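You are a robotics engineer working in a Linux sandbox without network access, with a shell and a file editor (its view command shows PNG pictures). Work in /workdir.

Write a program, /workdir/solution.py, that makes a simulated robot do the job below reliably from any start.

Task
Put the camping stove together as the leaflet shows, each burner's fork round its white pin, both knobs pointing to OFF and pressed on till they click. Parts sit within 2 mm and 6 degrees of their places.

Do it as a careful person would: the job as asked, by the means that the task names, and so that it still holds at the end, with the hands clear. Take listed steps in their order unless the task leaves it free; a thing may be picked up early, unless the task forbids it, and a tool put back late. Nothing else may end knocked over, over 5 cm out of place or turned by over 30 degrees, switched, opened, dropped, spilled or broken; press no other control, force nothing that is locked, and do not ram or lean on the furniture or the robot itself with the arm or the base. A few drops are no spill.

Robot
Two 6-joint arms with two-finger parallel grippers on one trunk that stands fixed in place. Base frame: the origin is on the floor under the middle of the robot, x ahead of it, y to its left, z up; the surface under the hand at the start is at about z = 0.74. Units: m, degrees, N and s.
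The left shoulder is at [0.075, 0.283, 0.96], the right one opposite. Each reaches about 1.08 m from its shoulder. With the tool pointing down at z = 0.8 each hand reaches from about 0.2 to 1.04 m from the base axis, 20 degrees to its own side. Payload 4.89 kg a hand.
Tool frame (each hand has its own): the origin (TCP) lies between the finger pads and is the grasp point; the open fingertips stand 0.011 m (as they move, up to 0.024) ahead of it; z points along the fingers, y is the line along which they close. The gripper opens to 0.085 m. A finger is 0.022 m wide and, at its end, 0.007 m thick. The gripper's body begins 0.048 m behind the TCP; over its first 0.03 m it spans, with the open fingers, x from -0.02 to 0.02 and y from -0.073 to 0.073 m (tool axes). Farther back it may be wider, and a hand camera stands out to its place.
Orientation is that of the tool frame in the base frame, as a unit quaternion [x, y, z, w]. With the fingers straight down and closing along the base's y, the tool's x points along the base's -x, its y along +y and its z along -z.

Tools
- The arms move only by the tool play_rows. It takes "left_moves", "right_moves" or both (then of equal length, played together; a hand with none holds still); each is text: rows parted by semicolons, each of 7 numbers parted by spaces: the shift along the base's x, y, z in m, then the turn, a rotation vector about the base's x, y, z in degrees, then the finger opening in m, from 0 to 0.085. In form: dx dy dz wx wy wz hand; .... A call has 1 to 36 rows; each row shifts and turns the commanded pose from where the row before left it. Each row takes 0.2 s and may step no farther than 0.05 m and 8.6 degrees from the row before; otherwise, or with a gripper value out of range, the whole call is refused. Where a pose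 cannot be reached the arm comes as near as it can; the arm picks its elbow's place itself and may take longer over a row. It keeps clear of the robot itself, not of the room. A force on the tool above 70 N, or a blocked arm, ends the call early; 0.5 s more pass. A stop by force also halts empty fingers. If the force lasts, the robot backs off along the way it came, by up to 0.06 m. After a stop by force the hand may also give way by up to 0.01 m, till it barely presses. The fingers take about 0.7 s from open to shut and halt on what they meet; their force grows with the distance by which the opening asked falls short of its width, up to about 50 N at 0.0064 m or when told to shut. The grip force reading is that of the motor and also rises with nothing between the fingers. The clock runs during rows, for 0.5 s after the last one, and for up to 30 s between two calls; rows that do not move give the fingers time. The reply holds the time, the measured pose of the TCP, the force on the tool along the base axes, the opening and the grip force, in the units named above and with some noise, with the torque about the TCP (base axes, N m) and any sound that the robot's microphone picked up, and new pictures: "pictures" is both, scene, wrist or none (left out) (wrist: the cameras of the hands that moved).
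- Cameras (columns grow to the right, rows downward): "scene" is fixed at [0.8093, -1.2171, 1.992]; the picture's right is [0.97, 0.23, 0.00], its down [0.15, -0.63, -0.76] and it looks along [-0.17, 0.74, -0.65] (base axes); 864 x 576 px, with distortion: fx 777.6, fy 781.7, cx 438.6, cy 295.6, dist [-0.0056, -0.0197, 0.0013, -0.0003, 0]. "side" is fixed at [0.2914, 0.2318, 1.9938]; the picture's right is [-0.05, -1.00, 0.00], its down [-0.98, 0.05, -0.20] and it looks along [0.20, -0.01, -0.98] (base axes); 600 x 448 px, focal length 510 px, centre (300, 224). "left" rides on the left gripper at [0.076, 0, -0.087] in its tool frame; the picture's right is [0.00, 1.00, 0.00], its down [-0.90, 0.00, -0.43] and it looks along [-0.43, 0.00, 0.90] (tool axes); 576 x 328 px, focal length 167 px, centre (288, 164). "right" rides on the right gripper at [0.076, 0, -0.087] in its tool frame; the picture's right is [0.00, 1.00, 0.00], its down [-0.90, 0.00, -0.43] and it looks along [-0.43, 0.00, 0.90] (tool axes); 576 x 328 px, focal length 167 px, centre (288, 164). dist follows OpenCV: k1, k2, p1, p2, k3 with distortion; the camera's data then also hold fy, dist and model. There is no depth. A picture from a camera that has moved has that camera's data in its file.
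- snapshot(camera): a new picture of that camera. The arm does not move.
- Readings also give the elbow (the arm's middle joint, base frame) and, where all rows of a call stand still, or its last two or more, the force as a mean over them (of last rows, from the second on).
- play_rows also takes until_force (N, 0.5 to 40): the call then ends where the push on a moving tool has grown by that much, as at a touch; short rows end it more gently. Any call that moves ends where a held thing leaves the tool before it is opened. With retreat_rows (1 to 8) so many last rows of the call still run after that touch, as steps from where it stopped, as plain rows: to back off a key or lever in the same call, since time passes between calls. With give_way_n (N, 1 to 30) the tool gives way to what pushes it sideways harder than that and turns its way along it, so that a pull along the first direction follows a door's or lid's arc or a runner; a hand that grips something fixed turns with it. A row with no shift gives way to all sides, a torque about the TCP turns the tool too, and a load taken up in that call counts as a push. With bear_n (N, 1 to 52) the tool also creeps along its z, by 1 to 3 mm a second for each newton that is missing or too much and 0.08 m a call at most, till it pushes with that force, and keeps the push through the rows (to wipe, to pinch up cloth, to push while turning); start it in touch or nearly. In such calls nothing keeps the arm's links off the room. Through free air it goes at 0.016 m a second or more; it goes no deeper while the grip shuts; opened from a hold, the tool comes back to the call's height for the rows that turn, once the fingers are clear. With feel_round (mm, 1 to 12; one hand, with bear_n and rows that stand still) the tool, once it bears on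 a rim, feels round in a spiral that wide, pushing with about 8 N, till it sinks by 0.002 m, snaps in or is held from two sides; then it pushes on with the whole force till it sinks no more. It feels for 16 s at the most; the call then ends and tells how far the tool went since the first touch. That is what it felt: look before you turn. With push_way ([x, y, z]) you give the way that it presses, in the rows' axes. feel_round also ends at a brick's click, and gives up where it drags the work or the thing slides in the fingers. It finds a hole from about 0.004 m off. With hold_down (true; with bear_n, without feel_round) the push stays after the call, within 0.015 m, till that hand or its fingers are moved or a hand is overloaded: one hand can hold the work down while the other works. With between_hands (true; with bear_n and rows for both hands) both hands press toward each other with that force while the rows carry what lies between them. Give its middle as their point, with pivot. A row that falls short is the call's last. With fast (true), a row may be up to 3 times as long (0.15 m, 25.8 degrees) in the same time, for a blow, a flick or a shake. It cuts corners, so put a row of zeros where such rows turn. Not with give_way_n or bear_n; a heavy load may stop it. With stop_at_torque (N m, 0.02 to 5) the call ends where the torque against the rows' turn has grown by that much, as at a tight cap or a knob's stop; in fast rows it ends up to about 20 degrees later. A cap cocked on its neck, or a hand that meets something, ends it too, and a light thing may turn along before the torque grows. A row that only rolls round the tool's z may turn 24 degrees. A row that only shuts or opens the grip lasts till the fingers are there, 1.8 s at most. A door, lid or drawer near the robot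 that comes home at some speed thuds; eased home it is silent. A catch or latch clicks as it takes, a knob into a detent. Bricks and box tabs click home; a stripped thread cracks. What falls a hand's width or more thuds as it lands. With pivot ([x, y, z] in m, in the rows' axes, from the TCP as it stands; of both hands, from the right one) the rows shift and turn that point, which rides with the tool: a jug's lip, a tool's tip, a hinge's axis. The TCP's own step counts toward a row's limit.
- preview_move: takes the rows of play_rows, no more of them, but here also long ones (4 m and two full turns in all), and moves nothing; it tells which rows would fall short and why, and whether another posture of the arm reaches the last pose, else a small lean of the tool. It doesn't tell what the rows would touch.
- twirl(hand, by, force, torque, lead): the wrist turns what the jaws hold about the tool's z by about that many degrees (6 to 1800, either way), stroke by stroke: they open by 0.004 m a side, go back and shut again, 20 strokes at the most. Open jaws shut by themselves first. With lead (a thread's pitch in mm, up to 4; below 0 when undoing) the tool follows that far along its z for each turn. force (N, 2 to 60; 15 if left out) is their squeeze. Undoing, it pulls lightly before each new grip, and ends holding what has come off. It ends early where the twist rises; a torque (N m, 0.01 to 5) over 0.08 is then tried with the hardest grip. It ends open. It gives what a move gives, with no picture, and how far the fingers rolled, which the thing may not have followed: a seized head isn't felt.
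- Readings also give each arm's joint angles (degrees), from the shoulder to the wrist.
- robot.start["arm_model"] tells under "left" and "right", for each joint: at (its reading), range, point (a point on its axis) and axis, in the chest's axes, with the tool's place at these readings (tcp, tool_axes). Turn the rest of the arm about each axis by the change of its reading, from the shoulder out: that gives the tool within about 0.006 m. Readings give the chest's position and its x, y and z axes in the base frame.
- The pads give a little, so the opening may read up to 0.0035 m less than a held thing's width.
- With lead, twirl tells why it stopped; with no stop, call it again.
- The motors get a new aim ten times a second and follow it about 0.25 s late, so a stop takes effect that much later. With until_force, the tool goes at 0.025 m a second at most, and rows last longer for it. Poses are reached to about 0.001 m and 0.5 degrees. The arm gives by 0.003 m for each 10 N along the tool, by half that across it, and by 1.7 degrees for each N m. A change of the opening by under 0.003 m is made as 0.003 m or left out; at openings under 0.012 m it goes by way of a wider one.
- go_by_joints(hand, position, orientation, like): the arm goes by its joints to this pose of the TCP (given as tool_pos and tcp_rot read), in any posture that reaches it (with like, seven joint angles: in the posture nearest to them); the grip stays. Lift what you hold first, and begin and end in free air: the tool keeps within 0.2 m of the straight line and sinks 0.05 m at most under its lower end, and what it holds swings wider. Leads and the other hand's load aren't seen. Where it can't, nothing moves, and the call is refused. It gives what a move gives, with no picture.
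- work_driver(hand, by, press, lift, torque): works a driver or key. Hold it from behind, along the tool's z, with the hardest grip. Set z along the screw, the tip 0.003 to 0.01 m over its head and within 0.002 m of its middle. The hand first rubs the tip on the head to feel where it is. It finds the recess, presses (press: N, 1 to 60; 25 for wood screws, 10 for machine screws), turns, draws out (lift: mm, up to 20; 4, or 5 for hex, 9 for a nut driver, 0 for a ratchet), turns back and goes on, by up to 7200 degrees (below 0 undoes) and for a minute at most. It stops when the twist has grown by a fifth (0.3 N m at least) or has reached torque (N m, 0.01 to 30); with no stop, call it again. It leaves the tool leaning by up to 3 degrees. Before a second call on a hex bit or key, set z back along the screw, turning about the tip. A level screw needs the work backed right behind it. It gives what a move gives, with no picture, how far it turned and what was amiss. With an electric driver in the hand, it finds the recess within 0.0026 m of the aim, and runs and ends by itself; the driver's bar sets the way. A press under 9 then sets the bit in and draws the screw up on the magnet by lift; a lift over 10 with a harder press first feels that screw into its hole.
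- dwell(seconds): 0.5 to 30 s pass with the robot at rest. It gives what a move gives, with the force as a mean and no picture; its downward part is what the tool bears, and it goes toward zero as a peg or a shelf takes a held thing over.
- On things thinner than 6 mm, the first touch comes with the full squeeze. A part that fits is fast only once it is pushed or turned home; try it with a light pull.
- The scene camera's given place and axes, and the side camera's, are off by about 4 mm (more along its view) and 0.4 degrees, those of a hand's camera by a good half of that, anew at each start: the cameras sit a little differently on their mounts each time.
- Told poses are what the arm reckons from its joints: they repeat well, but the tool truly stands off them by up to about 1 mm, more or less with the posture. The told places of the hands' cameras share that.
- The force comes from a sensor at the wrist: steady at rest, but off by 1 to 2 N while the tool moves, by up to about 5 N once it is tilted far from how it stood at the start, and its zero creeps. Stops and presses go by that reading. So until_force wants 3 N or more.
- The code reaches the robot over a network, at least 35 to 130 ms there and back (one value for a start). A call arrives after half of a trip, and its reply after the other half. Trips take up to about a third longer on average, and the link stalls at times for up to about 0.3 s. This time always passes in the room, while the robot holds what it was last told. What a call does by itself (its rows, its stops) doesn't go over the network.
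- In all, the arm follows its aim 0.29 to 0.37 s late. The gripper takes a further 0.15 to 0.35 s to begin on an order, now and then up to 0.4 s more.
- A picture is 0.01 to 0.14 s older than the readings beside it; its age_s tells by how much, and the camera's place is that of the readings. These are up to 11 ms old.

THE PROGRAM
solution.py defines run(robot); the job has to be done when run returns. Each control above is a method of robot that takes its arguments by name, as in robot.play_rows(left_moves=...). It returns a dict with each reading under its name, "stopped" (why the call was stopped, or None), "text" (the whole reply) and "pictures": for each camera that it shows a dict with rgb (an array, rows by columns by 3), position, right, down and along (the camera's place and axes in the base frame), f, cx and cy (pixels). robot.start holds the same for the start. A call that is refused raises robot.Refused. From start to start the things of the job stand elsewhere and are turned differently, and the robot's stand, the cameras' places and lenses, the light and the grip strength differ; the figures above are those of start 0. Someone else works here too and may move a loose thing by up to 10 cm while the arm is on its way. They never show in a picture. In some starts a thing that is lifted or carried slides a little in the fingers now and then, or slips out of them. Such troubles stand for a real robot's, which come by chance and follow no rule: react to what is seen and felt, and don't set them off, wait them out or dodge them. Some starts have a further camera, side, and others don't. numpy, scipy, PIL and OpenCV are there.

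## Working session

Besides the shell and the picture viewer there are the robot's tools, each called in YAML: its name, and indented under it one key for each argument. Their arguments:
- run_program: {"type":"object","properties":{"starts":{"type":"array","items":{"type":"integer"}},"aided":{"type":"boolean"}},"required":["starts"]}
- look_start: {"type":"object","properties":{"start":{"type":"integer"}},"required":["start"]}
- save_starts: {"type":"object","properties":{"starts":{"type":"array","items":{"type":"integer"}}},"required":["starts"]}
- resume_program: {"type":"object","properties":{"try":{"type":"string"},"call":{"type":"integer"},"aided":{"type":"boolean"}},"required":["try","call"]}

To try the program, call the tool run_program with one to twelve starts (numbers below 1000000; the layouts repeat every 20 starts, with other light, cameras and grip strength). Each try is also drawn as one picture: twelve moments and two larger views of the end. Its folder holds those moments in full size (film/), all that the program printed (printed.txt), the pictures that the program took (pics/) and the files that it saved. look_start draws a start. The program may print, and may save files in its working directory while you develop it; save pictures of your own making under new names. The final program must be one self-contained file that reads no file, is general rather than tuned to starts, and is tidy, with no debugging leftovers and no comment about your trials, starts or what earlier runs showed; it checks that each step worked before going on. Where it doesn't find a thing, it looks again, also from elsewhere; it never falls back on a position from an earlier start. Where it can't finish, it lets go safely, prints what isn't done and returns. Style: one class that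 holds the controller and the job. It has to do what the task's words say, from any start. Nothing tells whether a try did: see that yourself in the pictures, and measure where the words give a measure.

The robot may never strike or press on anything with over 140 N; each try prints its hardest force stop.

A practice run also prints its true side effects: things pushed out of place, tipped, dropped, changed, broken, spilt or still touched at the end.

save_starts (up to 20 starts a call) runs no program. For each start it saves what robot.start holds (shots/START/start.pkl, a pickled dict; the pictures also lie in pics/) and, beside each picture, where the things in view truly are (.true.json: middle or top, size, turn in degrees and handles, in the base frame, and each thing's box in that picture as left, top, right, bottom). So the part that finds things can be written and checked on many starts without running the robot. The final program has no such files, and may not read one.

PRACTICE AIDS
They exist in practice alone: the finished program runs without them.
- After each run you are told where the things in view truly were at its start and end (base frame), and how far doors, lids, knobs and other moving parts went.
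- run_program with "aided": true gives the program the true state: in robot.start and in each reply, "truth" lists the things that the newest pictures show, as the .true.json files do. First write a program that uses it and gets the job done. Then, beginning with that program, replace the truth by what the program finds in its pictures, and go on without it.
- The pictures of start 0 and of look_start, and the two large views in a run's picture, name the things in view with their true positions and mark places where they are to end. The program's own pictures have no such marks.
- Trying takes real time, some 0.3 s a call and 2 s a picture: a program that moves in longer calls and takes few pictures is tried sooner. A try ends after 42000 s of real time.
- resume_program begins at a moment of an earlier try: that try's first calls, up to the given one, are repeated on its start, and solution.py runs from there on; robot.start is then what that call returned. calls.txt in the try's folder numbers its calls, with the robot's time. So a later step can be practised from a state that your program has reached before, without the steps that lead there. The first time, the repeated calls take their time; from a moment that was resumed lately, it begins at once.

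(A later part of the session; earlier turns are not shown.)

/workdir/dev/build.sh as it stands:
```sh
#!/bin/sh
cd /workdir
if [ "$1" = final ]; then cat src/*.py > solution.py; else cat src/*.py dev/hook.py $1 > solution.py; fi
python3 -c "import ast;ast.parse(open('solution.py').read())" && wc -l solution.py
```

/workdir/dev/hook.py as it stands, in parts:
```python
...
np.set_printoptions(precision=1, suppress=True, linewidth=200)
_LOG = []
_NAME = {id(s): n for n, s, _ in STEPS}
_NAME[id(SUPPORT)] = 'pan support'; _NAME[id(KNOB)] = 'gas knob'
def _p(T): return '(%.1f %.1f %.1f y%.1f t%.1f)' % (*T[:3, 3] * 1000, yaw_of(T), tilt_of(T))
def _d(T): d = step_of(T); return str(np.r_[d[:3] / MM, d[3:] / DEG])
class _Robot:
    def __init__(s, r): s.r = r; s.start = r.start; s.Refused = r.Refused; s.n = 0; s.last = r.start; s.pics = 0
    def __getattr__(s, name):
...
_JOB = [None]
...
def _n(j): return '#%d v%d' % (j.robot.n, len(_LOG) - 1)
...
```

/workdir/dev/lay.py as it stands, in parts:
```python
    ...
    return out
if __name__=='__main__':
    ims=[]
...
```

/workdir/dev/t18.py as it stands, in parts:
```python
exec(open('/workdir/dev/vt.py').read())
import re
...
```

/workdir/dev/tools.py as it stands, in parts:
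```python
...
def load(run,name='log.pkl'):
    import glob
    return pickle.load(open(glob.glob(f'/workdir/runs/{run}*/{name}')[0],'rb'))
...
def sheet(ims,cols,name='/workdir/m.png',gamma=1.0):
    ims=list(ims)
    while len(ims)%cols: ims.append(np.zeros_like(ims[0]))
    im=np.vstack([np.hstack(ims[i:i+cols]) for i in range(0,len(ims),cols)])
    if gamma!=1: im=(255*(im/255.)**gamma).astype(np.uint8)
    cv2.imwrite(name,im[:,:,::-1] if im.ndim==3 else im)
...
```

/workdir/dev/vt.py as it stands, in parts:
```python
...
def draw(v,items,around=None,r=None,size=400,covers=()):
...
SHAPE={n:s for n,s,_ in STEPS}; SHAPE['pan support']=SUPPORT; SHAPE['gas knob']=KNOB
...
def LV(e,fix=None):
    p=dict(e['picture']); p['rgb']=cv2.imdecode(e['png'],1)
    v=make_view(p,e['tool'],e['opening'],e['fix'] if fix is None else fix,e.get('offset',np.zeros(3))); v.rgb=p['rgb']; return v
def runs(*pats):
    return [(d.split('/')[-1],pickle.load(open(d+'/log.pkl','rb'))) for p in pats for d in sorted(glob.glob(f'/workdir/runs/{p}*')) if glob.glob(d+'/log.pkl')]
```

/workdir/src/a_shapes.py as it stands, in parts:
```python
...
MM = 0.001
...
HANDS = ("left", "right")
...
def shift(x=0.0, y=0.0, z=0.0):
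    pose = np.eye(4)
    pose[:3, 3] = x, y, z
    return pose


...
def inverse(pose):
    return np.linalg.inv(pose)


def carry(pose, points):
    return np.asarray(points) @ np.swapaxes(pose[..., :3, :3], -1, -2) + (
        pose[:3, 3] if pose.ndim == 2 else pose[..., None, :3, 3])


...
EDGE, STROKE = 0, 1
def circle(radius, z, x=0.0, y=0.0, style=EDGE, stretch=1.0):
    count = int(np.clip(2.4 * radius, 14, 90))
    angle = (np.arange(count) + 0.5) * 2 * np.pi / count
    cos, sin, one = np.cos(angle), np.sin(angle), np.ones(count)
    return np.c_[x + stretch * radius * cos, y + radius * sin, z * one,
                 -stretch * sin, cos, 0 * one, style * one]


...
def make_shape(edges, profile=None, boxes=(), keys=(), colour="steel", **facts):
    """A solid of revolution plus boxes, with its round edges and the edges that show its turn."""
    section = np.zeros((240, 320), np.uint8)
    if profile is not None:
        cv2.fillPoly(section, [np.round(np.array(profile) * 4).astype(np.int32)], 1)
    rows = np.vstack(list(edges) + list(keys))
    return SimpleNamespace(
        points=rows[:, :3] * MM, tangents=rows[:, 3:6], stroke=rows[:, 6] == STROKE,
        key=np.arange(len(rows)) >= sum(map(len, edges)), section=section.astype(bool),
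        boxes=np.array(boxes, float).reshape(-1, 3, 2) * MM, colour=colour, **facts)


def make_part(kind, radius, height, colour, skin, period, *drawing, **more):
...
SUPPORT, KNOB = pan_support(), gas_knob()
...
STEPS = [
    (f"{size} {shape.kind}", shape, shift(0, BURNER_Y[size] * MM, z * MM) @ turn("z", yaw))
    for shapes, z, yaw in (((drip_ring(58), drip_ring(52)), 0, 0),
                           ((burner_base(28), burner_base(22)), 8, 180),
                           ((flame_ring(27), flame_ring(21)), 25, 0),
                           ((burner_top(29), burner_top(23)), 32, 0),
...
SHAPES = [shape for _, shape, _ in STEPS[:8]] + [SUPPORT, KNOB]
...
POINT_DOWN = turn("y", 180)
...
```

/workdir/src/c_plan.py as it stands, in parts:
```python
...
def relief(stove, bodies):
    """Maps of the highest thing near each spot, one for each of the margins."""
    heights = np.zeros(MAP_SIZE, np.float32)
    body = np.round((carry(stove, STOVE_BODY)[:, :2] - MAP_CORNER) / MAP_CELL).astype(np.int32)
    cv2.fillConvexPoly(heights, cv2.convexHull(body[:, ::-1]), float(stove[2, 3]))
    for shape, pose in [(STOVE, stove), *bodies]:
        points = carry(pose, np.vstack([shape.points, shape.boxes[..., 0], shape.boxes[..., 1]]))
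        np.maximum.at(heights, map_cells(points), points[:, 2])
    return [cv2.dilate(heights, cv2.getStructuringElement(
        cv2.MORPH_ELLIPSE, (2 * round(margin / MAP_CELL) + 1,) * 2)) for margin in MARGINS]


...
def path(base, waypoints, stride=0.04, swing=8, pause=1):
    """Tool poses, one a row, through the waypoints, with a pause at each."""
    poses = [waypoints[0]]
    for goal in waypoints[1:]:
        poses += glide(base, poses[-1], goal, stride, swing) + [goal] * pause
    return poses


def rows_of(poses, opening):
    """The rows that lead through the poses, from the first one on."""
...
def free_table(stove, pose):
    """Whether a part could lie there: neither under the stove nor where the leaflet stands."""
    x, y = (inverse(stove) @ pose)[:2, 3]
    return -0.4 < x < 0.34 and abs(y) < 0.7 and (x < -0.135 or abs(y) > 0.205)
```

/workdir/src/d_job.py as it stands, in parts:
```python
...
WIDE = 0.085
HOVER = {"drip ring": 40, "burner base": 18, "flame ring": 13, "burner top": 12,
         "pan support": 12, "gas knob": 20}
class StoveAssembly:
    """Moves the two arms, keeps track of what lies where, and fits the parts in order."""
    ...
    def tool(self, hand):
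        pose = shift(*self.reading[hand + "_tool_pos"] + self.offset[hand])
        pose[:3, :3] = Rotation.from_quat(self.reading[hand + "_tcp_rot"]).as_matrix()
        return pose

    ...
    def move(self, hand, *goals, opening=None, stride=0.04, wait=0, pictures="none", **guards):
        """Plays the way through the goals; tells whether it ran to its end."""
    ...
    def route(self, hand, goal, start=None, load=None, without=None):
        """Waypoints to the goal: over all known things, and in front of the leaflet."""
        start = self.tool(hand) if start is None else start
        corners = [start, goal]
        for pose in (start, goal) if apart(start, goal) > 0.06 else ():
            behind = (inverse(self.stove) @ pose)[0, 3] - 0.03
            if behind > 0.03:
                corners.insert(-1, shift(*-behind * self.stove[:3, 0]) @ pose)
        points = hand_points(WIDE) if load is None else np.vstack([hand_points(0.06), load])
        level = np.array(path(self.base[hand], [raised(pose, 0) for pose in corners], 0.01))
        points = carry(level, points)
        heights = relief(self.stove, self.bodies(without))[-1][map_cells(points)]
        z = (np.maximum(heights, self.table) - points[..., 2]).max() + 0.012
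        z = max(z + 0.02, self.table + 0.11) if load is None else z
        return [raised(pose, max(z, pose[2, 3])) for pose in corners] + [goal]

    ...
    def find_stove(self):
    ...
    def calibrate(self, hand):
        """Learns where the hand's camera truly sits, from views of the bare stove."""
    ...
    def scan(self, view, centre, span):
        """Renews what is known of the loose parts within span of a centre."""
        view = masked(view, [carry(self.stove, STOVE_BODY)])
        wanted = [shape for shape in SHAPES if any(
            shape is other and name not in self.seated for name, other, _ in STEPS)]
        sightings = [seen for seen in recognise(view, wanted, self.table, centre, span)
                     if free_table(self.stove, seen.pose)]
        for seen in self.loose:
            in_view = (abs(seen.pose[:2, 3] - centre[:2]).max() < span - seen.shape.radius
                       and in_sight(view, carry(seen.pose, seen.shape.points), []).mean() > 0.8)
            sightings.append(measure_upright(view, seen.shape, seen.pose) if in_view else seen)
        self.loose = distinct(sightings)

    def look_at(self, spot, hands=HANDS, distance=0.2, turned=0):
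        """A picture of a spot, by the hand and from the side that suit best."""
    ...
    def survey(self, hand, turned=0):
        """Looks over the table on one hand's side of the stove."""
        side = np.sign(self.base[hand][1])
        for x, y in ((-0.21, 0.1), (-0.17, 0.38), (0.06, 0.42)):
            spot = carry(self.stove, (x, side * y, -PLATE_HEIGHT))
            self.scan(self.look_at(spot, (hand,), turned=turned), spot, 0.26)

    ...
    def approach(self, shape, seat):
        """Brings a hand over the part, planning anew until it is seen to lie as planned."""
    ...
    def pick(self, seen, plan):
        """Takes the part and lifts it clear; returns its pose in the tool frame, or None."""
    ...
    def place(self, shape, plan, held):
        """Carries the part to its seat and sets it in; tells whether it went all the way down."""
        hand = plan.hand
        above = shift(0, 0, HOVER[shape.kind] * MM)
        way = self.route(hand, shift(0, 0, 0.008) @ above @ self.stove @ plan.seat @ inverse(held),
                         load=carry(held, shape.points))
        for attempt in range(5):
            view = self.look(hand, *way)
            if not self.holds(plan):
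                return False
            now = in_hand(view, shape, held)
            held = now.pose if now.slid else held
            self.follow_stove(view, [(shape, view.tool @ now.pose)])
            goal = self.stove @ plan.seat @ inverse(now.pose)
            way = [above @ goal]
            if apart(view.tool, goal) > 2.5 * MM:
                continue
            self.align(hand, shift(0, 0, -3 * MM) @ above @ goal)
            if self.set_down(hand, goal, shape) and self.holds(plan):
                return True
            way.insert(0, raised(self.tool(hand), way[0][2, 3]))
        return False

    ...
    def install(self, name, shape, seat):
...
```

```bash
cd /workdir; python3 - <<'E'
import re
def sub(f,a,b,n=1):
    s=open(f).read(); assert s.count(a)>=1,(f,a); open(f,'w').write(s.replace(a,b) if n==0 else s.replace(a,b,n))
sub('src/a_shapes.py','''    rows = np.vstack(list(edges) + list(keys))
    return SimpleNamespace(
        points=rows[:, :3] * MM, tangents=rows[:, 3:6], stroke=rows[:, 6] == STROKE,
''','''    rows = np.vstack(list(edges) + list(keys))
    corners = [corner for box in boxes for corner in itertools.product(*box)]
    rims = [circle(r, z)[::3, :3] for r, z in profile or ()]
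    return SimpleNamespace(
        points=rows[:, :3] * MM, tangents=rows[:, 3:6], stroke=rows[:, 6] == STROKE,
        hull=np.vstack([rows[:, :3], *corners, *rims]) * MM,
''')
sub('src/c_plan.py',"points = carry(pose, np.vstack([shape.points, shape.boxes[..., 0], shape.boxes[..., 1]]))","points = carry(pose, shape.hull)")
sub('src/d_job.py','''        z = (np.maximum(heights, self.table) - points[..., 2]).max() + 0.012
        z = max(z + 0.02, self.table + 0.11) if load is None else z
''','''        sag = 0 if load is None else 0.13 * np.linalg.norm(load[:, :2], axis=1).max()
        z = (np.maximum(heights, self.table) - points[..., 2]).max() + 0.014 + sag
        z = max(z + 0.02, self.table + 0.11) if load is None else z
''')
sub('src/d_job.py','load=carry(held, shape.points))','load=carry(held, shape.hull))')
sub('src/d_job.py','seen.shape.points)\n        self.move(hand, *self.route(hand, shift(0, 0, 0.02)','seen.shape.hull)\n        self.move(hand, *self.route(hand, shift(0, 0, 0.02)')
s=open('dev/hook.py').read()
s=s.replace("_LOG = []\n","_LOG = []\nimport builtins as _b\n_TR = open('trace.txt', 'w')\ndef print(*a, **k):\n    _b.print(*a, **k, file=_TR, flush=True)\n    if str(a[0]).startswith(('The stove', 'Not done', 'Stopped')): _b.print(*a)\n",1)
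open('dev/hook.py','w').write(s)
E
cat > dev/inject0.py <<'E'

# data run: drop each part once on its way, picture where it lies
import random as _random
def _drop(job, shape, plan, held, rng):
    hand = plan.hand
    way = job.route(hand, shift(0, 0, 0.008 + HOVER[shape.kind] * MM) @ job.stove @ plan.seat @ inverse(held), load=carry(held, shape.hull))
    poses = path(job.base[hand], [job.tool(hand), *way], 0.04)
    k = rng.randint(len(poses) // 3, len(poses) - 2)
    poses = poses + poses[-1:] * 4
    rows = rows_of(poses[:k + 1], 0) + rows_of(poses[k:k + 5], plan.grasp.opening + 0.01)
    for first in range(0, len(rows), 36):
        job.reading = job.robot.play_rows(**{hand + '_moves': ';'.join(rows[first:first + 36])}, pictures='none')
    job.opening[hand] = WIDE
    spot = poses[k][:3, 3].copy()
    print('  DROP', _NAME[id(shape)], 'row', k, 'of', len(poses) - 5, _p(poses[k] @ POINT_DOWN))
    job.move(hand, shift(0, 0, 0.04) @ job.tool(hand))
    spot[2] = job.table if free_table(job.stove, shift(*spot)) else job.stove[2, 3]
    v = job.look_at(spot, (hand,), 0.2); _LOG[v.index]['notes']['lost'] = spot
    known = [s.pose for s in job.loose if s.shape is shape] + [job.stove @ p for s, p in job.seated.values() if s is shape] + job.junk.get(id(shape), [])
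    T = [t for t in job.robot.last['truth'] if t['name'] == _NAME[id(shape)]]
    T = [t for t in T if all(np.hypot(*(p[:2, 3] - t['centre'][:2])) > 0.012 for p in known)]
    if not T:
        print('  FELL', _NAME[id(shape)], 'unseen'); return None
    t = T[0]
    print('  FELL', _NAME[id(shape)], _n(job), t['centre'], 'tilt', t['tilt'], 'foot', t['foot_top_z'][0], 'moved %.0f' % (1000 * np.hypot(*(spot[:2] - t['centre'][:2]))))
    plain = t['tilt'] < 2 and t['foot_top_z'][0] < 0.742
    if not plain and t['centre'][2] > 0.7:
        job.loose.append(SimpleNamespace(shape=SUPPORT, pose=shift(*t['centre'][:2], t['foot_top_z'][1] - 0.053), score=0))
        for turned in (0, 60, -60):
            v = job.look_at(np.array(t['centre']), HANDS, 0.1, turned); _LOG[v.index]['notes']['stray'] = t
        job.loose.pop()
        job.junk.setdefault(id(shape), []).append(shift(*t['centre']))
    return t if plain else None
def run(robot):
    job = _JOB[0] = StoveAssembly(_Robot(robot)); job.junk = {}
    rng = _random.Random(int(1e4 * sum(robot.start['left_tool_pos'])))
    try:
        job.find_stove()
        for hand in HANDS:
            job.calibrate(hand); job.survey(hand)
        first = rng.randint(0, 8)
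        for i, (name, shape, seat) in enumerate(STEPS):
            if i < first:
                job.install(name, shape, seat); continue
            job._part = name
            for _ in range(3):
                seen, plan = job.approach(shape, seat)
                if plan is None: break
                held = job.pick(seen, plan)
                if held is None: continue
                t = _drop(job, shape, plan, held, rng)
                if t is None: break
                spot = np.array(t['centre'])
                job.scan(job.look_at(spot, HANDS, 0.15), spot, 0.2)
    finally:
        _pickle.dump(_LOG, open('log.pkl', 'wb'))
E
dev/build.sh dev/inject0.py; python3 -c "
exec(open('dev/vt.py').read())
print([len(s.hull) for s in SHAPES], SUPPORT.hull[:,2].min())"
```

```text
1312 solution.py
[450, 439, 411, 344, 334, 246, 299, 231, 832, 176] 0.0
```

run_program:
  starts: [20,21,22,23,24,25,26,27]
  aided: true

```text
start 20: the program ran to its end; ended at 510 s after 208 calls; force stops 1, the hardest at 73 N; side effects: none; picture: runs/011_start20/film.png
truly, at the start (base frame, m): large drip ring middle [0.494, -0.203, 0.747], turned 104.0 degrees; large burner base middle [0.687, 0.677, 0.751], turned -92.0 degrees; large flame ring middle [0.438, 0.05, 0.746], turned -90.0 degrees; large burner top middle [0.45, 0.473, 0.747], turned -117.0 degrees; pan support middle [0.781, 0.521, 0.766], turned -162.0 degrees; small drip ring middle [0.459, 0.724, 0.747], turned 121.0 degrees; small burner base middle [0.402, -0.033, 0.751], turned -137.0 degrees; small flame ring middle [0.42, 0.319, 0.746], turned -46.0 degrees; small burner top middle [0.443, 0.136, 0.747], turned -173.0 degrees; pan support middle [0.845, -0.143, 0.766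], turned -97.0 degrees; gas knob middle [0.629, 0.479, 0.753], turned -55.0 degrees; gas knob middle [0.511, -0.071, 0.753], turned -109.0 degrees; camping stove middle [0.627, 0.2, 0.791], turned -90.0 degrees; leaflet middle [0.908, 0.188, 0.873], turned -86.0 degrees
truly, at the end (base frame, m):

start 21: the program ran to its end; ended at 603 s after 228 calls; force stops 0; side effects: none; picture: runs/011_start21/film.png
truly, at the start (base frame, m): large drip ring middle [0.381, -0.306, 0.747], turned -91.0 degrees; large burner base middle [0.303, 0.324, 0.751], turned 153.0 degrees; large flame ring middle [0.311, 0.068, 0.746], turned 111.0 degrees; large burner top middle [0.342, -0.045, 0.747], turned 15.0 degrees; pan support middle [0.586, 0.533, 0.766], turned -64.0 degrees; small drip ring middle [0.388, 0.546, 0.747], turned -43.0 degrees; small burner base middle [0.46, -0.407, 0.751], turned -82.0 degrees; small flame ring middle [0.355, 0.17, 0.746], turned -57.0 degrees; small burner top middle [0.317, -0.162, 0.747], turned 129.0 degrees; pan support middle [0.536, -0.198, 0.766], turned 2.0 degrees; gas knob middle [0.476, 0.355, 0.753], turned 167.0 degrees; gas knob middle [0.667, -0.329, 0.753], turned -110.0 degrees; camping stove middle [0.527, 0.1, 0.791], turned -90.0 degrees; leaflet middle [0.78, 0.149, 0.873], turned -94.0 degrees
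truly, at the end (base frame, m): large drip ring middle [0.54, 0.199, 0.817], turned -75.0 degrees; large burner base middle [0.535, 0.201, 0.829], turned -89.0 degrees; large flame ring middle [0.468, 0.144, 0.82], turned 53.0 degrees; large burner top middle [0.54, 0.214, 0.848], turned 13.0 degrees; pan support middle [0.553, 0.223, 0.84], turned -90.0 degrees; small drip ring middle [0.539, 0.0, 0.817], turned -28.0 degrees; small burner base middle [0.529, -0.33, 0.751], turned -68.0 degrees; small flame ring middle [0.534, 0.022, 0.829], turned -65.0 degrees; small burner top middle [0.534, -0.026, 0.832], turned 133.0 degrees; pan support middle [0.54, 0.001, 0.836], turned 0.0 degrees; gas knob middle [0.383, 0.099, 0.753], turned -143.0 degrees; gas knob middle [0.667, -0.329, 0.753], turned -110.0 degrees; camping stove middle [0.527, 0.1, 0.791], turned -90.0 degrees; leaflet middle [0.78, 0.149, 0.873], turned -94.0 degrees

start 22: the program ran to its end; ended at 512 s after 190 calls; force stops 0; side effects: cs top small is still touched; picture: runs/011_start22/film.png
truly, at the start (base frame, m): large drip ring middle [0.382, -0.41, 0.747], turned -91.0 degrees; large burner base middle [0.616, 0.578, 0.751], turned 180.0 degrees; large flame ring middle [0.351, -0.066, 0.746], turned 76.0 degrees; large burner top middle [0.35, 0.028, 0.747], turned -120.0 degrees; pan support middle [0.579, 0.365, 0.766], turned 17.0 degrees; small drip ring middle [0.373, 0.425, 0.747], turned -90.0 degrees; small burner base middle [0.397, -0.267, 0.751], turned 87.0 degrees; small flame ring middle [0.398, 0.3, 0.746], turned 144.0 degrees; small burner top middle [0.312, -0.161, 0.747], turned 178.0 degrees; pan support middle [0.591, -0.291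, 0.766], turned -59.0 degrees; gas knob middle [0.496, 0.554, 0.753], turned 29.0 degrees; gas knob middle [0.442, -0.204, 0.753], turned -91.0 degrees; camping stove middle [0.527, 0.05, 0.791], turned -90.0 degrees; leaflet middle [0.821, -0.037, 0.873], turned -92.0 degrees
truly, at the end (base frame, m): large drip ring middle [0.54, 0.149, 0.817], turned -107.0 degrees; large burner base middle [0.533, 0.15, 0.829], turned -89.0 degrees; large flame ring middle [0.54, 0.15, 0.841], turned 76.0 degrees; large burner top middle [0.54, 0.15, 0.849], turned -120.0 degrees; pan support middle [0.536, 0.186, 0.84], turned 77.0 degrees; small drip ring middle [0.54, -0.05, 0.817], turned -74.0 degrees; small burner base middle [0.534, -0.05, 0.829], turned -91.0 degrees; small flame ring middle [0.54, -0.05, 0.841], turned 174.0 degrees; small burner top middle [0.076, -0.053, 0.163], turned 59.0 degrees; pan support middle [0.539, -0.05, 0.836], turned -90.0 degrees; gas knob middle [0.538, 0.401, 0.754], turned 108.0 degrees; gas knob middle [0.439, -0.04, 0.823], turned -90.0 degrees; camping stove middle [0.527, 0.05, 0.791], turned -90.0 degrees

start 23: the program ran to its end; ended at 502 s after 183 calls; force stops 0; side effects: none; picture: runs/011_start23/film.png
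truly, at the start (base frame, m): large drip ring middle [0.434, -0.236, 0.747], turned 142.0 degrees; large burner base middle [0.332, 0.397, 0.751], turned -87.0 degrees; large flame ring middle [0.312, 0.009, 0.746], turned -4.0 degrees; large burner top middle [0.311, 0.21, 0.747], turned -90.0 degrees; pan support middle [0.565, 0.512, 0.766], turned -110.0 degrees; small drip ring middle [0.337, 0.498, 0.747], turned 179.0 degrees; small burner base middle [0.289, -0.14, 0.751], turned -18.0 degrees; small flame ring middle [0.304, 0.299, 0.746], turned 49.0 degrees; small burner top middle [0.336, 0.093, 0.747], turned 28.0 degrees; pan support middle [0.642, -0.165, 0.766], turned 165.0 degrees; gas knob middle [0.371, 0.594, 0.753], turned -177.0 degrees; gas knob middle [0.356, -0.066, 0.753], turned -130.0 degrees; leaflet middle [0.769, 0.184, 0.873], turned -89.0 degrees; camping stove middle [0.527, 0.15, 0.791], turned -90.0 degrees
truly, at the end (base frame, m): large drip ring middle [0.541, 0.25, 0.817], turned 145.0 degrees; large burner base middle [0.534, 0.25, 0.829], turned -90.0 degrees; large flame ring middle [0.54, 0.25, 0.841], turned -3.0 degrees; large burner top middle [0.539, 0.25, 0.849], turned -90.0 degrees; pan support middle [0.543, 0.238, 0.839], turned -180.0 degrees; small drip ring middle [0.54, 0.052, 0.817], turned 178.0 degrees; small burner base middle [0.534, 0.049, 0.829], turned -90.0 degrees; small flame ring middle [0.54, 0.05, 0.841], turned 66.0 degrees; small burner top middle [0.54, 0.051, 0.849], turned 29.0 degrees; pan support middle [0.458, -0.223, 0.766], turned -108.0 degrees; gas knob middle [0.438, 0.105, 0.826], turned -89.0 degrees; gas knob middle [0.364, 0.031, 0.754], turned -66.0 degrees; camping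 stove middle [0.527, 0.15, 0.791], turned -90.0 degrees; leaflet middle [0.769, 0.184, 0.873], turned -89.0 degrees

start 24: the program ran to its end; ended at 533 s after 182 calls; force stops 0; side effects: none; picture: runs/011_start24/film.png
truly, at the start (base frame, m): large drip ring middle [0.445, -0.274, 0.747], turned 76.0 degrees; large burner base middle [0.394, 0.419, 0.751], turned 63.0 degrees; large flame ring middle [0.525, -0.149, 0.746], turned -84.0 degrees; large burner top middle [0.371, 0.171, 0.747], turned -88.0 degrees; pan support middle [0.571, 0.437, 0.766], turned -65.0 degrees; small drip ring middle [0.387, 0.553, 0.747], turned -72.0 degrees; small burner base middle [0.381, -0.14, 0.751], turned 145.0 degrees; small flame ring middle [0.377, 0.25, 0.746], turned -9.0 degrees; small burner top middle [0.382, 0.044, 0.747], turned -174.0 degrees; pan support middle [0.655, -0.218, 0.766], turned -79.0 degrees; gas knob middle [0.727, 0.613, 0.753], turned 33.0 degrees; gas knob middle [0.542, -0.385, 0.753], turned 97.0 degrees; camping stove middle [0.577, 0.1, 0.791], turned -90.0 degrees; leaflet middle [0.853, 0.095, 0.873], turned -91.0 degrees
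truly, at the end (base frame, m):

start 25: the program ran to its end; ended at 456 s after 169 calls; force stops 0; side effects: none; picture: runs/011_start25/film.png
truly, at the start (base frame, m): large drip ring middle [0.583, -0.291, 0.747], turned 94.0 degrees; large burner base middle [0.513, 0.427, 0.751], turned 6.0 degrees; large flame ring middle [0.416, -0.077, 0.746], turned 95.0 degrees; large burner top middle [0.426, 0.157, 0.747], turned -158.0 degrees; pan support middle [0.653, 0.4, 0.766], turned -8.0 degrees; small drip ring middle [0.457, 0.555, 0.747], turned -122.0 degrees; small burner base middle [0.48, -0.169, 0.751], turned -84.0 degrees; small flame ring middle [0.419, 0.252, 0.746], turned -147.0 degrees; small burner top middle [0.413, 0.075, 0.747], turned -112.0 degrees; pan support middle [0.769, -0.282, 0.766], turned 134.0 degrees; gas knob middle [0.742, 0.542, 0.753], turned -2.0 degrees; gas knob middle [0.417, -0.273, 0.753], turned 129.0 degrees; camping stove middle [0.627, 0.1, 0.791], turned -90.0 degrees
truly, at the end (base frame, m):

start 26: the program ran to its end; ended at 558 s after 195 calls; force stops 0; side effects: none; picture: runs/011_start26/film.png
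truly, at the start (base frame, m): large drip ring middle [0.332, -0.28, 0.747], turned -64.0 degrees; large burner base middle [0.33, 0.441, 0.751], turned -172.0 degrees; large flame ring middle [0.414, -0.105, 0.746], turned -158.0 degrees; large burner top middle [0.361, 0.189, 0.747], turned -179.0 degrees; pan support middle [0.573, 0.479, 0.766], turned -47.0 degrees; small drip ring middle [0.391, 0.619, 0.747], turned -11.0 degrees; small burner base middle [0.462, -0.23, 0.751], turned 81.0 degrees; small flame ring middle [0.307, 0.266, 0.746], turned -5.0 degrees; small burner top middle [0.36, 0.066, 0.747], turned -127.0 degrees; pan support middle [0.637, -0.168, 0.766], turned -137.0 degrees; gas knob middle [0.593, 0.638, 0.753], turned 33.0 degrees; gas knob middle [0.452, -0.376, 0.753], turned 115.0 degrees; camping stove middle [0.527, 0.15, 0.791], turned -90.0 degrees; leaflet middle [0.836, 0.165, 0.873], turned -92.0 degrees
truly, at the end (base frame, m): large drip ring middle [0.54, 0.25, 0.817], turned -34.0 degrees; large burner base middle [0.534, 0.25, 0.829], turned -89.0 degrees; large flame ring middle [0.461, 0.053, 0.816], turned -176.0 degrees; large burner top middle [0.533, 0.25, 0.848], turned -180.0 degrees; pan support middle [0.54, 0.249, 0.836], turned -90.0 degrees; small drip ring middle [0.541, 0.05, 0.817], turned -11.0 degrees; small burner base middle [0.536, 0.049, 0.836], turned -79.0 degrees; small flame ring middle [0.493, 0.105, 0.824], turned 25.0 degrees; small burner top middle [0.57, 0.058, 0.837], turned -120.0 degrees; pan support middle [0.516, -0.085, 0.799], turned 179.0 degrees; gas knob middle [0.436, 0.261, 0.824], turned -88.0 degrees; gas knob middle [0.283, 0.161, 0.754], turned -40.0 degrees; camping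 stove middle [0.527, 0.15, 0.791], turned -90.0 degrees

start 27: the program ran to its end; ended at 494 s after 187 calls; force stops 0; side effects: none; picture: runs/011_start27/film.png
truly, at the start (base frame, m): large drip ring middle [0.411, -0.181, 0.747], turned -118.0 degrees; large burner base middle [0.374, 0.512, 0.751], turned 148.0 degrees; large flame ring middle [0.386, 0.051, 0.746], turned 14.0 degrees; large burner top middle [0.364, 0.411, 0.747], turned 140.0 degrees; pan support middle [0.667, 0.56, 0.766], turned 87.0 degrees; small drip ring middle [0.389, 0.662, 0.747], turned -179.0 degrees; small burner base middle [0.407, -0.041, 0.751], turned -7.0 degrees; small flame ring middle [0.522, 0.551, 0.746], turned 137.0 degrees; small burner top middle [0.39, 0.155, 0.747], turned -94.0 degrees; pan support middle [0.593, -0.048, 0.766], turned -172.0 degrees; gas knob middle [0.618, 0.688, 0.753], turned -160.0 degrees; gas knob middle [0.613, -0.208, 0.753], turned -155.0 degrees; camping stove middle [0.577, 0.25, 0.791], turned -90.0 degrees
truly, at the end (base frame, m): large drip ring middle [0.591, 0.35, 0.817], turned -67.0 degrees; large burner base middle [0.584, 0.349, 0.829], turned -90.0 degrees; large flame ring middle [0.59, 0.349, 0.841], turned 12.0 degrees; large burner top middle [0.55, 0.271, 0.818], turned 173.0 degrees; pan support middle [0.58, 0.336, 0.846], turned 162.0 degrees; small drip ring middle [0.589, 0.15, 0.817], turned -180.0 degrees; small burner base middle [0.584, 0.15, 0.829], turned -89.0 degrees; small flame ring middle [0.59, 0.15, 0.841], turned 136.0 degrees; small burner top middle [0.589, 0.151, 0.849], turned -97.0 degrees; pan support middle [0.59, 0.149, 0.836], turned -90.0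 degrees; gas knob middle [0.418, 0.39, 0.754], turned -111.0 degrees; gas knob middle [0.488, 0.205, 0.826], turned -100.0 degrees; camping stove middle [0.577, 0.25, 0.791], turned -90.0 degrees; leaflet middle [0.899, 0.264, 0.873], turned -90.0 degrees
```

```bash
cd /workdir; grep -h -E "DROP|FELL|STOP|LOST" runs/011_start*/trace.txt | awk '/DROP/{d=$0; next} {print (d ? substr(d,8) : ""), "=>", $0; d=""}' | sed -E 's/FELL [a-z ]+//; s/ y[-0-9.]+ t[0-9.]+\)/)/; s/burner //; s/ +/ /g' | cut -c1-150
```

```text
large base row 8 of 17 (671.8 526.9 877.7) => #91 v35 [0.58, 0.466, 0.751] tilt 180 foot 0.74 moved 110
small base row 5 of 14 (440.0 -16.9 891.0) => #104 v41 [0.478, 0.015, 0.751] tilt 0 foot 0.74 moved 50
 => #114 STOP stopped in row 18 (left hand): the force on the tool passed its limit at 73 N (the readings are from after the stop); the commanded pose
large flame ring row 10 of 16 (572.5 217.9 883.6) => #127 v49 [0.593, 0.246, 0.826] tilt 21 foot 0.806 moved 35
small flame ring row 9 of 15 (558.4 183.4 885.0) => #140 v55 [0.576, 0.166, 0.82] tilt 11 foot 0.809 moved 25
large top row 8 of 14 (558.2 374.8 883.1) => #153 v61 [0.569, 0.356, 0.821] tilt 13 foot 0.806 moved 22
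small top row 4 of 13 (443.8 137.2 884.6) => 
pan support row 14 of 33 (671.0 438.4 935.1) => 
pan support row 15 of 20 (613.7 31.1 937.0) => 
gas knob row 10 of 12 (545.4 246.0 881.0) => 
gas knob row 5 of 12 (520.6 4.6 871.7) => 
small base row 6 of 18 (478.2 -331.4 880.4) => #70 v31 [0.529, -0.33, 0.751] tilt 180 foot 0.74 moved 51
 => #87 STOP stopped in row 4 (left hand): the held thing left the tool; the commanded pose is now the measured one
large flame ring row 9 of 15 (460.0 133.8 884.7) => #89 v40 [0.346, 0.017, 0.746] tilt 0 foot 0.74 moved 163
large flame ring row 10 of 15 (483.5 153.4 885.7) => #100 v44 [0.474, 0.152, 0.824] tilt 18 foot 0.808 moved 10
small flame ring row 10 of 14 (512.1 25.0 885.0) => #113 v50 [0.533, 0.022, 0.829] tilt 39 foot 0.81 moved 21
large top row 12 of 15 (538.2 200.7 884.0) => #128 v56 [0.54, 0.214, 0.848] tilt 0 foot 0.841 moved 13
small top row 10 of 14 (506.8 -22.7 885.7) => #142 v62 [0.534, -0.026, 0.832] tilt 33 foot 0.808 moved 27
pan support row 15 of 20 (570.9 206.2 935.3) => #156 v68 [0.553, 0.223, 0.84] tilt 3 foot 0.809 moved 25
pan support row 11 of 13 (572.0 -32.1 913.7) => #170 v74 [0.54, 0.001, 0.836] tilt 0 foot 0.81 moved 46
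gas knob row 18 of 19 (436.1 145.4 879.5) => #186 v80 [0.283, -0.039, 0.753] tilt 0 foot 0.74 moved 240
gas knob row 9 of 16 (374.2 71.7 874.7) => #197 v84 [0.385, 0.092, 0.753] tilt 0 foot 0.74 moved 23
gas knob row 3 of 10 (375.5 97.2 869.1) => #208 v88 [0.383, 0.099, 0.753] tilt 0 foot 0.74 moved 8
small top row 5 of 14 (344.5 -146.8 888.5) => #122 v47 [0.076, -0.053, 0.163] tilt 90 foot 0.131 moved 284
 => #131 STOP stopped in row 10 (left hand): the held thing left the tool; the commanded pose is now the measured one
pan support row 14 of 22 (571.6 245.9 946.7) => #133 v50 [0.588, 0.333, 0.766] tilt 0 foot 0.74 moved 89
pan support row 15 of 22 (571.9 219.6 946.4) => #144 v54 [0.536, 0.186, 0.84] tilt 3 foot 0.809 moved 49
pan support row 14 of 18 (572.8 -84.7 939.0) => #158 v60 [0.539, -0.05, 0.836] tilt 0 foot 0.81 moved 48
gas knob row 7 of 14 (439.8 -55.8 872.8) => #171 v66 [0.439, -0.04, 0.823] tilt 0 foot 0.81 moved 16
gas knob row 7 of 22 (484.3 443.6 880.5) => #187 v72 [0.538, 0.401, 0.754] tilt 89 foot 0.734 moved 69
small top row 11 of 13 (538.9 49.9 890.0) => #123 v47 [0.54, 0.051, 0.849] tilt 0 foot 0.842 moved 2
pan support row 15 of 20 (571.7 251.7 947.5) => #137 v53 [0.543, 0.238, 0.839] tilt 3 foot 0.809 moved 32
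pan support row 19 of 33 (571.4 -50.0 939.5) => #151 v59 [0.458, -0.223, 0.766] tilt 180 foot 0.74 moved 207
gas knob row 5 of 13 (379.0 8.5 870.3) => #165 v65 [0.364, 0.031, 0.754] tilt 90 foot 0.734 moved 27
gas knob row 16 of 19 (436.7 104.9 879.3) => #180 v71 [0.438, 0.105, 0.826] tilt 0 foot 0.813 moved 1
small flame ring row 7 of 16 (449.7 166.0 884.4) => #91 v39 [0.37, 0.087, 0.746] tilt 0 foot 0.74 moved 112
small flame ring row 8 of 17 (459.4 51.1 884.3) => #103 v43 [0.521, 0.027, 0.816] tilt 0 foot 0.81 moved 66
large top row 10 of 13 (590.8 199.2 887.8) => #119 v49 [0.59, 0.201, 0.849] tilt 0 foot 0.842 moved 2
small top row 6 of 13 (452.9 27.0 884.8) => #133 v55 [0.487, 0.018, 0.82] tilt 14 foot 0.805 moved 35
pan support row 9 of 18 (623.4 337.6 940.6) => 
pan support row 9 of 16 (623.5 -175.0 926.0) => 
gas knob row 24 of 27 (488.9 143.6 881.0) => 
gas knob row 21 of 28 (498.9 -26.1 876.7) => 
large base row 16 of 19 (640.8 200.4 880.8) => #53 v27 [0.636, 0.201, 0.835] tilt 15 foot 0.815 moved 5
small base row 9 of 13 (614.8 -27.7 890.5) => #67 v33 [0.634, 0.0, 0.829] tilt 0 foot 0.818 moved 34
large flame ring row 12 of 16 (616.4 169.6 882.9) => #81 v39 [0.655, 0.174, 0.834] tilt 41 foot 0.807 moved 39
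small flame ring row 6 of 15 (500.8 189.7 885.0) => #104 v49 [0.453, 0.18, 0.756] tilt 150 foot 0.739 moved 49
large top row 7 of 13 (533.5 178.6 883.1) => 
small top row 7 of 13 (527.1 38.0 885.1) => 
pan support row 7 of 13 (681.1 311.3 935.1) => 
pan support row 17 of 20 (674.0 -33.1 934.3) => 
gas knob row 23 of 24 (538.3 145.4 879.5) => 
gas knob row 14 of 23 (600.0 280.5 899.9) => 
 => #68 STOP stopped in row 9 (left hand): the held thing left the tool; the commanded pose is now the measured one
small base row 26 of 31 (532.2 25.9 880.2) => #70 v32 [0.484, -0.254, 0.751] tilt 0 foot 0.74 moved 284
small base row 16 of 19 (540.0 49.7 880.2) => #82 v36 [0.536, 0.049, 0.836] tilt 17 foot 0.816 moved 4
large flame ring row 8 of 17 (464.1 36.7 883.4) => #96 v42 [0.468, 0.058, 0.825] tilt 19 foot 0.808 moved 22
small flame ring row 9 of 15 (455.6 130.0 886.4) => #109 v48 [0.493, 0.104, 0.824] tilt 22 foot 0.808 moved 46
large top row 9 of 12 (539.3 249.5 883.4) => #122 v54 [0.533, 0.251, 0.848] tilt 0 foot 0.841 moved 6
small top row 11 of 12 (539.8 49.6 886.2) => #135 v60 [0.57, 0.058, 0.837] tilt 46 foot 0.809 moved 31
pan support row 17 of 18 (572.4 216.7 891.0) => #148 v66 [0.539, 0.25, 0.836] tilt 0 foot 0.81 moved 47
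pan support row 15 of 28 (571.5 -57.0 935.2) => #162 v72 [0.516, -0.085, 0.799] tilt 40 foot 0.732 moved 62
gas knob row 17 of 23 (466.4 277.7 881.7) => #176 v78 [0.436, 0.261, 0.824] tilt 89 foot 0.804 moved 35
gas knob row 19 of 26 (439.9 8.3 877.0) => #190 v84 [0.283, 0.161, 0.754] tilt 89 foot 0.734 moved 219
large top row 5 of 13 (403.7 400.0 890.3) => #106 v43 [0.425, 0.392, 0.747] tilt 0 foot 0.74 moved 23
large top row 6 of 12 (489.9 374.2 887.9) => #117 v47 [0.517, 0.37, 0.824] tilt 27 foot 0.8 moved 27
small top row 12 of 13 (588.9 149.0 886.5) => #130 v53 [0.589, 0.151, 0.849] tilt 0 foot 0.842 moved 2
pan support row 13 of 19 (623.6 454.8 941.2) => #143 v59 [0.589, 0.396, 0.848] tilt 14 foot 0.805 moved 68
pan support row 16 of 20 (621.6 181.9 939.7) => #156 v65 [0.59, 0.149, 0.836] tilt 0 foot 0.81 moved 46
gas knob row 12 of 18 (521.9 401.4 882.1) => #169 v71 [0.418, 0.39, 0.754] tilt 89 foot 0.734 moved 105
gas knob row 15 of 18 (485.9 204.3 882.8) => #183 v77 [0.488, 0.205, 0.826] tilt 0 foot 0.813 moved 2
```

```bash
cd /workdir; grep -n -B8 -A12 "STOP" runs/011_start20/trace.txt | cut -c1-200; echo; grep -n -A12 "small top row\|small burner top row" runs/011_start20/trace.txt | cut -c1-200 | head -30; tail -n 12 runs/011_start24/trace.txt | cut -c1-200
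```

```text
83-  scan #105 v42 Stop 0.96 (444 138 y-0); Lflame 0.77 (438 52 y0); Sbase 0.67 (475 10 y59); knob 0.58 (512 -70 y-20)
84-  plan #106 v42 left cost 39.0 take (475.1 10.3 768.1 y-80.8 t0.0) put yaw 40
85-  scan #107 v43 Stop 0.96 (443 137 y-0); Lflame 0.78 (438 52 y0); knob 0.65 (511 -70 y-19); Sbase 0.62 (475 10 y59)
86-  close #108 v44 (475.2 10.3 739.1 y59.5 t0.0) score 0.60  TRUE [0.478, 0.015, 0.751] y150.0 t0 z0.74
87-  pick #111 v44 False gap 56.8
88-  plan #112 v44 left cost 39.0 take (474.9 10.2 768.1 y-80.7 t0.0) put yaw 40
89-   SHORT #113 v44 left (523.2 10.6 863.0 y0.0 t0.2) (519.9 10.2 862.1 y0.0 t0.0) []
90-  scan #113 v45 Stop 0.96 (443 138 y-0); Lflame 0.78 (438 52 y0); knob 0.66 (512 -70 y-19); Sbase 0.61 (475 10 y59)
91:   #114 STOP stopped in row 18 (left hand): the force on the tool passed its limit at 73 N (the readings are from after the stop); the commanded pose is now the measured one
92-  close #114 v46 (475.1 9.9 739.1 y59.2 t0.0) score 0.61  TRUE [0.478, 0.015, 0.751] y150.0 t0 z0.74
93-  pick #117 v46 False gap 56.8
94-  plan #118 v46 left cost 0.1 take (438.0 51.7 762.3 y-30.0 t0.0) put yaw 0
95-   SHORT #119 v46 left (505.0 52.1 843.9 y-0.2 t10.1) (501.9 51.7 842.6 y0.0 t10.0) []
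96-  scan #119 v47 Stop 0.96 (443 138 y-0); Lflame 0.77 (438 52 y0); knob 0.65 (511 -70 y-17); Sbase 0.65 (475 10 y59)
97-  close #120 v48 (438.0 51.6 739.1 y0.0 t0.0) score 0.75  TRUE [0.437, 0.051, 0.746] y-91.0 t0 z0.74
98-  pick #124 v48 True gap 54.0
99-  DROP large flame ring row 10 of 16 (572.5 217.9 883.6 y-9.9 t0.3)
100-  FELL large flame ring #127 v49 [0.593, 0.246, 0.826] tilt 21 foot 0.806 moved 35
101-  plan #131 v52 left cost 0.2 take (420.7 320.2 764.4 y0.0 t0.0) put yaw 0
102-  scan #132 v53 Ltop 0.97 (451 475 y-0); Stop 0.96 (443 138 y-0); Sflame 0.76 (421 321 y0); knob 0.64 (537 448 y6)
103-  close #133 v54 (421.0 320.0 739.1 y0.0 t0.0) score 0.75  TRUE [0.42, 0.319, 0.746] y-46.0 t0 z0.74

117:  DROP small burner top row 4 of 13 (443.8 137.2 884.6 y0.2 t0.4)
118-  FELL small burner top unseen
119-  plan #167 v67 left cost 2.2 take (759.7 480.1 801.5 y-116.8 t0.0) put yaw 45
120-  scan #168 v68 support 0.75 (781 522 y63); knob 0.58 (630 479 y43)
121-  close #169 v69 (781.3 521.8 739.7 y63.3 t0.1) score 0.87 
122-  pick #173 v69 True gap 4.8
123-  DROP pan support row 14 of 33 (671.0 438.4 935.1 y-70.6 t0.4)
124-  FELL pan support unseen
125-  plan #178 v70 right cost 4.4 take (805.7 -172.9 802.8 y37.7 t10.0) put yaw 45
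126-  scan #179 v71 support 0.75 (846 -142 y38)
127-  close #180 v72 (846.1 -141.9 739.1 y37.9 t0.0) score 0.78 
128-  pick #184 v72 True gap 4.8
129-  DROP pan support row 15 of 20 (613.7 31.1 937.0 y43.6 t9.9)
  plan #162 v64 left cost 1.4 take (727.5 613.4 779.6 y124.2 t0.0) put yaw 0
  scan #163 v65 knob 0.70 (729 613 y128)
  close #164 v66 (727.8 612.6 738.5 y123.7 t0.0) score 0.75 
  pick #168 v66 True gap 8.9
  DROP gas knob row 24 of 27 (488.9 143.6 881.0 y0.2 t0.3)
  FELL gas knob unseen
  plan #173 v67 right cost 2.7 take (543.5 -386.1 779.6 y3.1 t0.0) put yaw -180
  scan #174 v68 knob 0.54 (542 -385 y-176)
  close #175 v69 (542.8 -386.0 738.4 y-173.3 t0.0) score 0.71 
  pick #179 v69 True gap 9.2
  DROP gas knob row 21 of 28 (498.9 -26.1 876.7 y148.7 t0.4)
  FELL gas knob unseen
```

View /workdir/runs/011_start20/film.png

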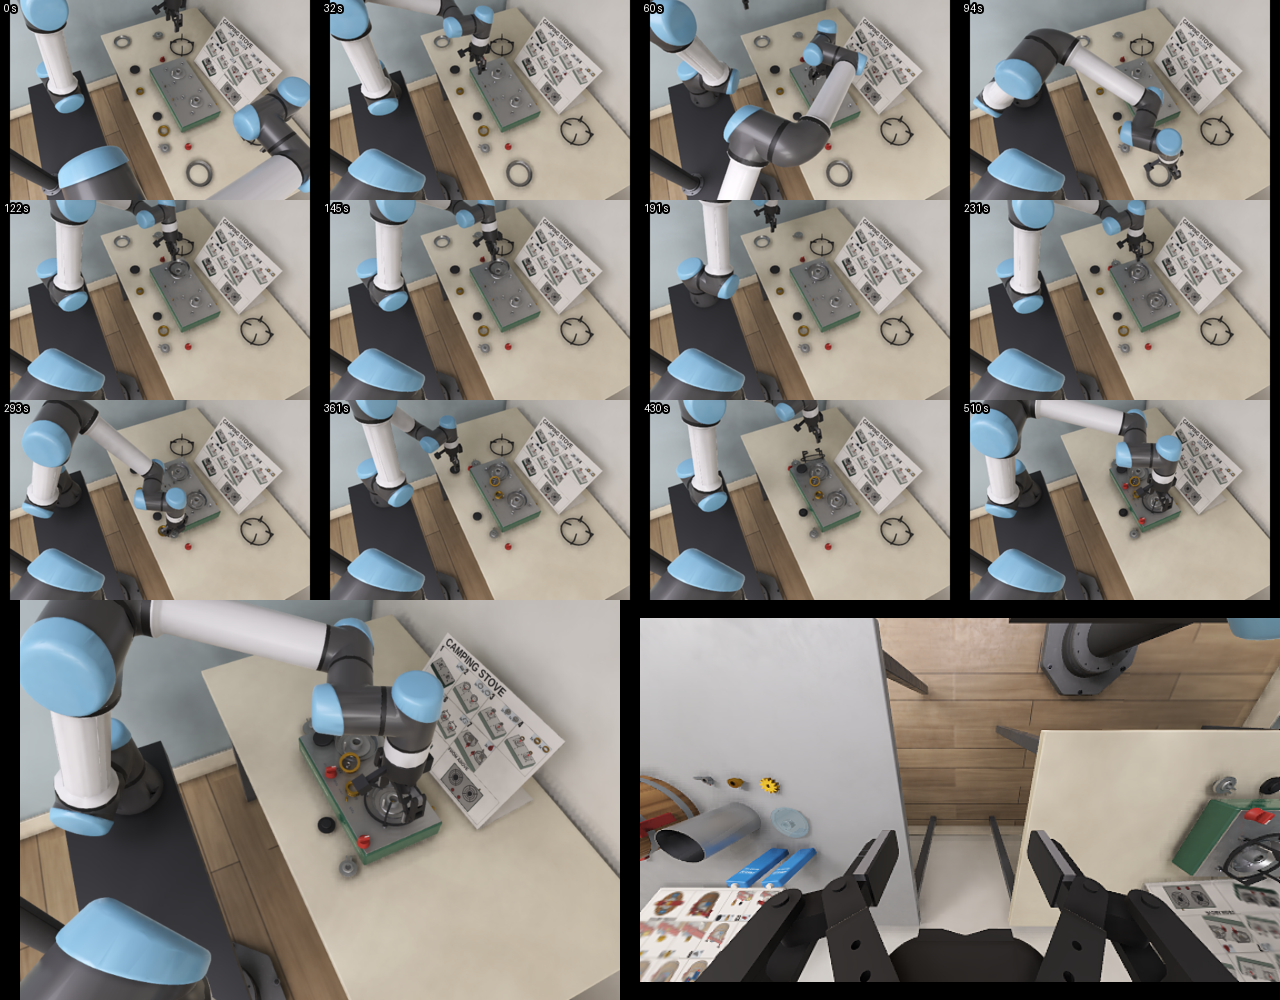

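```bash
cd /workdir; cat > dev/t19.py <<'E'
exec(open('/workdir/dev/vt.py').read())
def strays(*pats):
    out=[]
    for name,L in runs(*pats):
        for i,e in enumerate(L):
            if 'lost' in e['notes'] and i+3<len(L) and 'stray' in L[i+1]['notes']:
                out.append(SimpleNamespace(run=name,i=i,wide=e,close=L[i+1:i+4],t=L[i+1]['notes']['stray']))
    return out
if __name__=='__main__' and len(sys.argv)>1 and 't19' in sys.argv[0]:
    ims=[]
    for k,s in enumerate(strays('011')):
        if not any(w in s.t['name'] for w in sys.argv[1:]): continue
        print(k,s.run,s.i,s.t['name'],s.t['centre'],s.t['tilt'])
        for e in s.close[:2]:
            im=draw(LV(e),[],s.t['centre'],r=SHAPE[s.t['name']].radius*1.7,size=230); cv2.putText(im,'%d t%d'%(k,s.t['tilt']),(3,14),0,0.5,(255,255,0),1); ims.append(im)
    sheet(ims,8)
E
python3 dev/t19.py flame base knob | wc -l
```

```text
22
```

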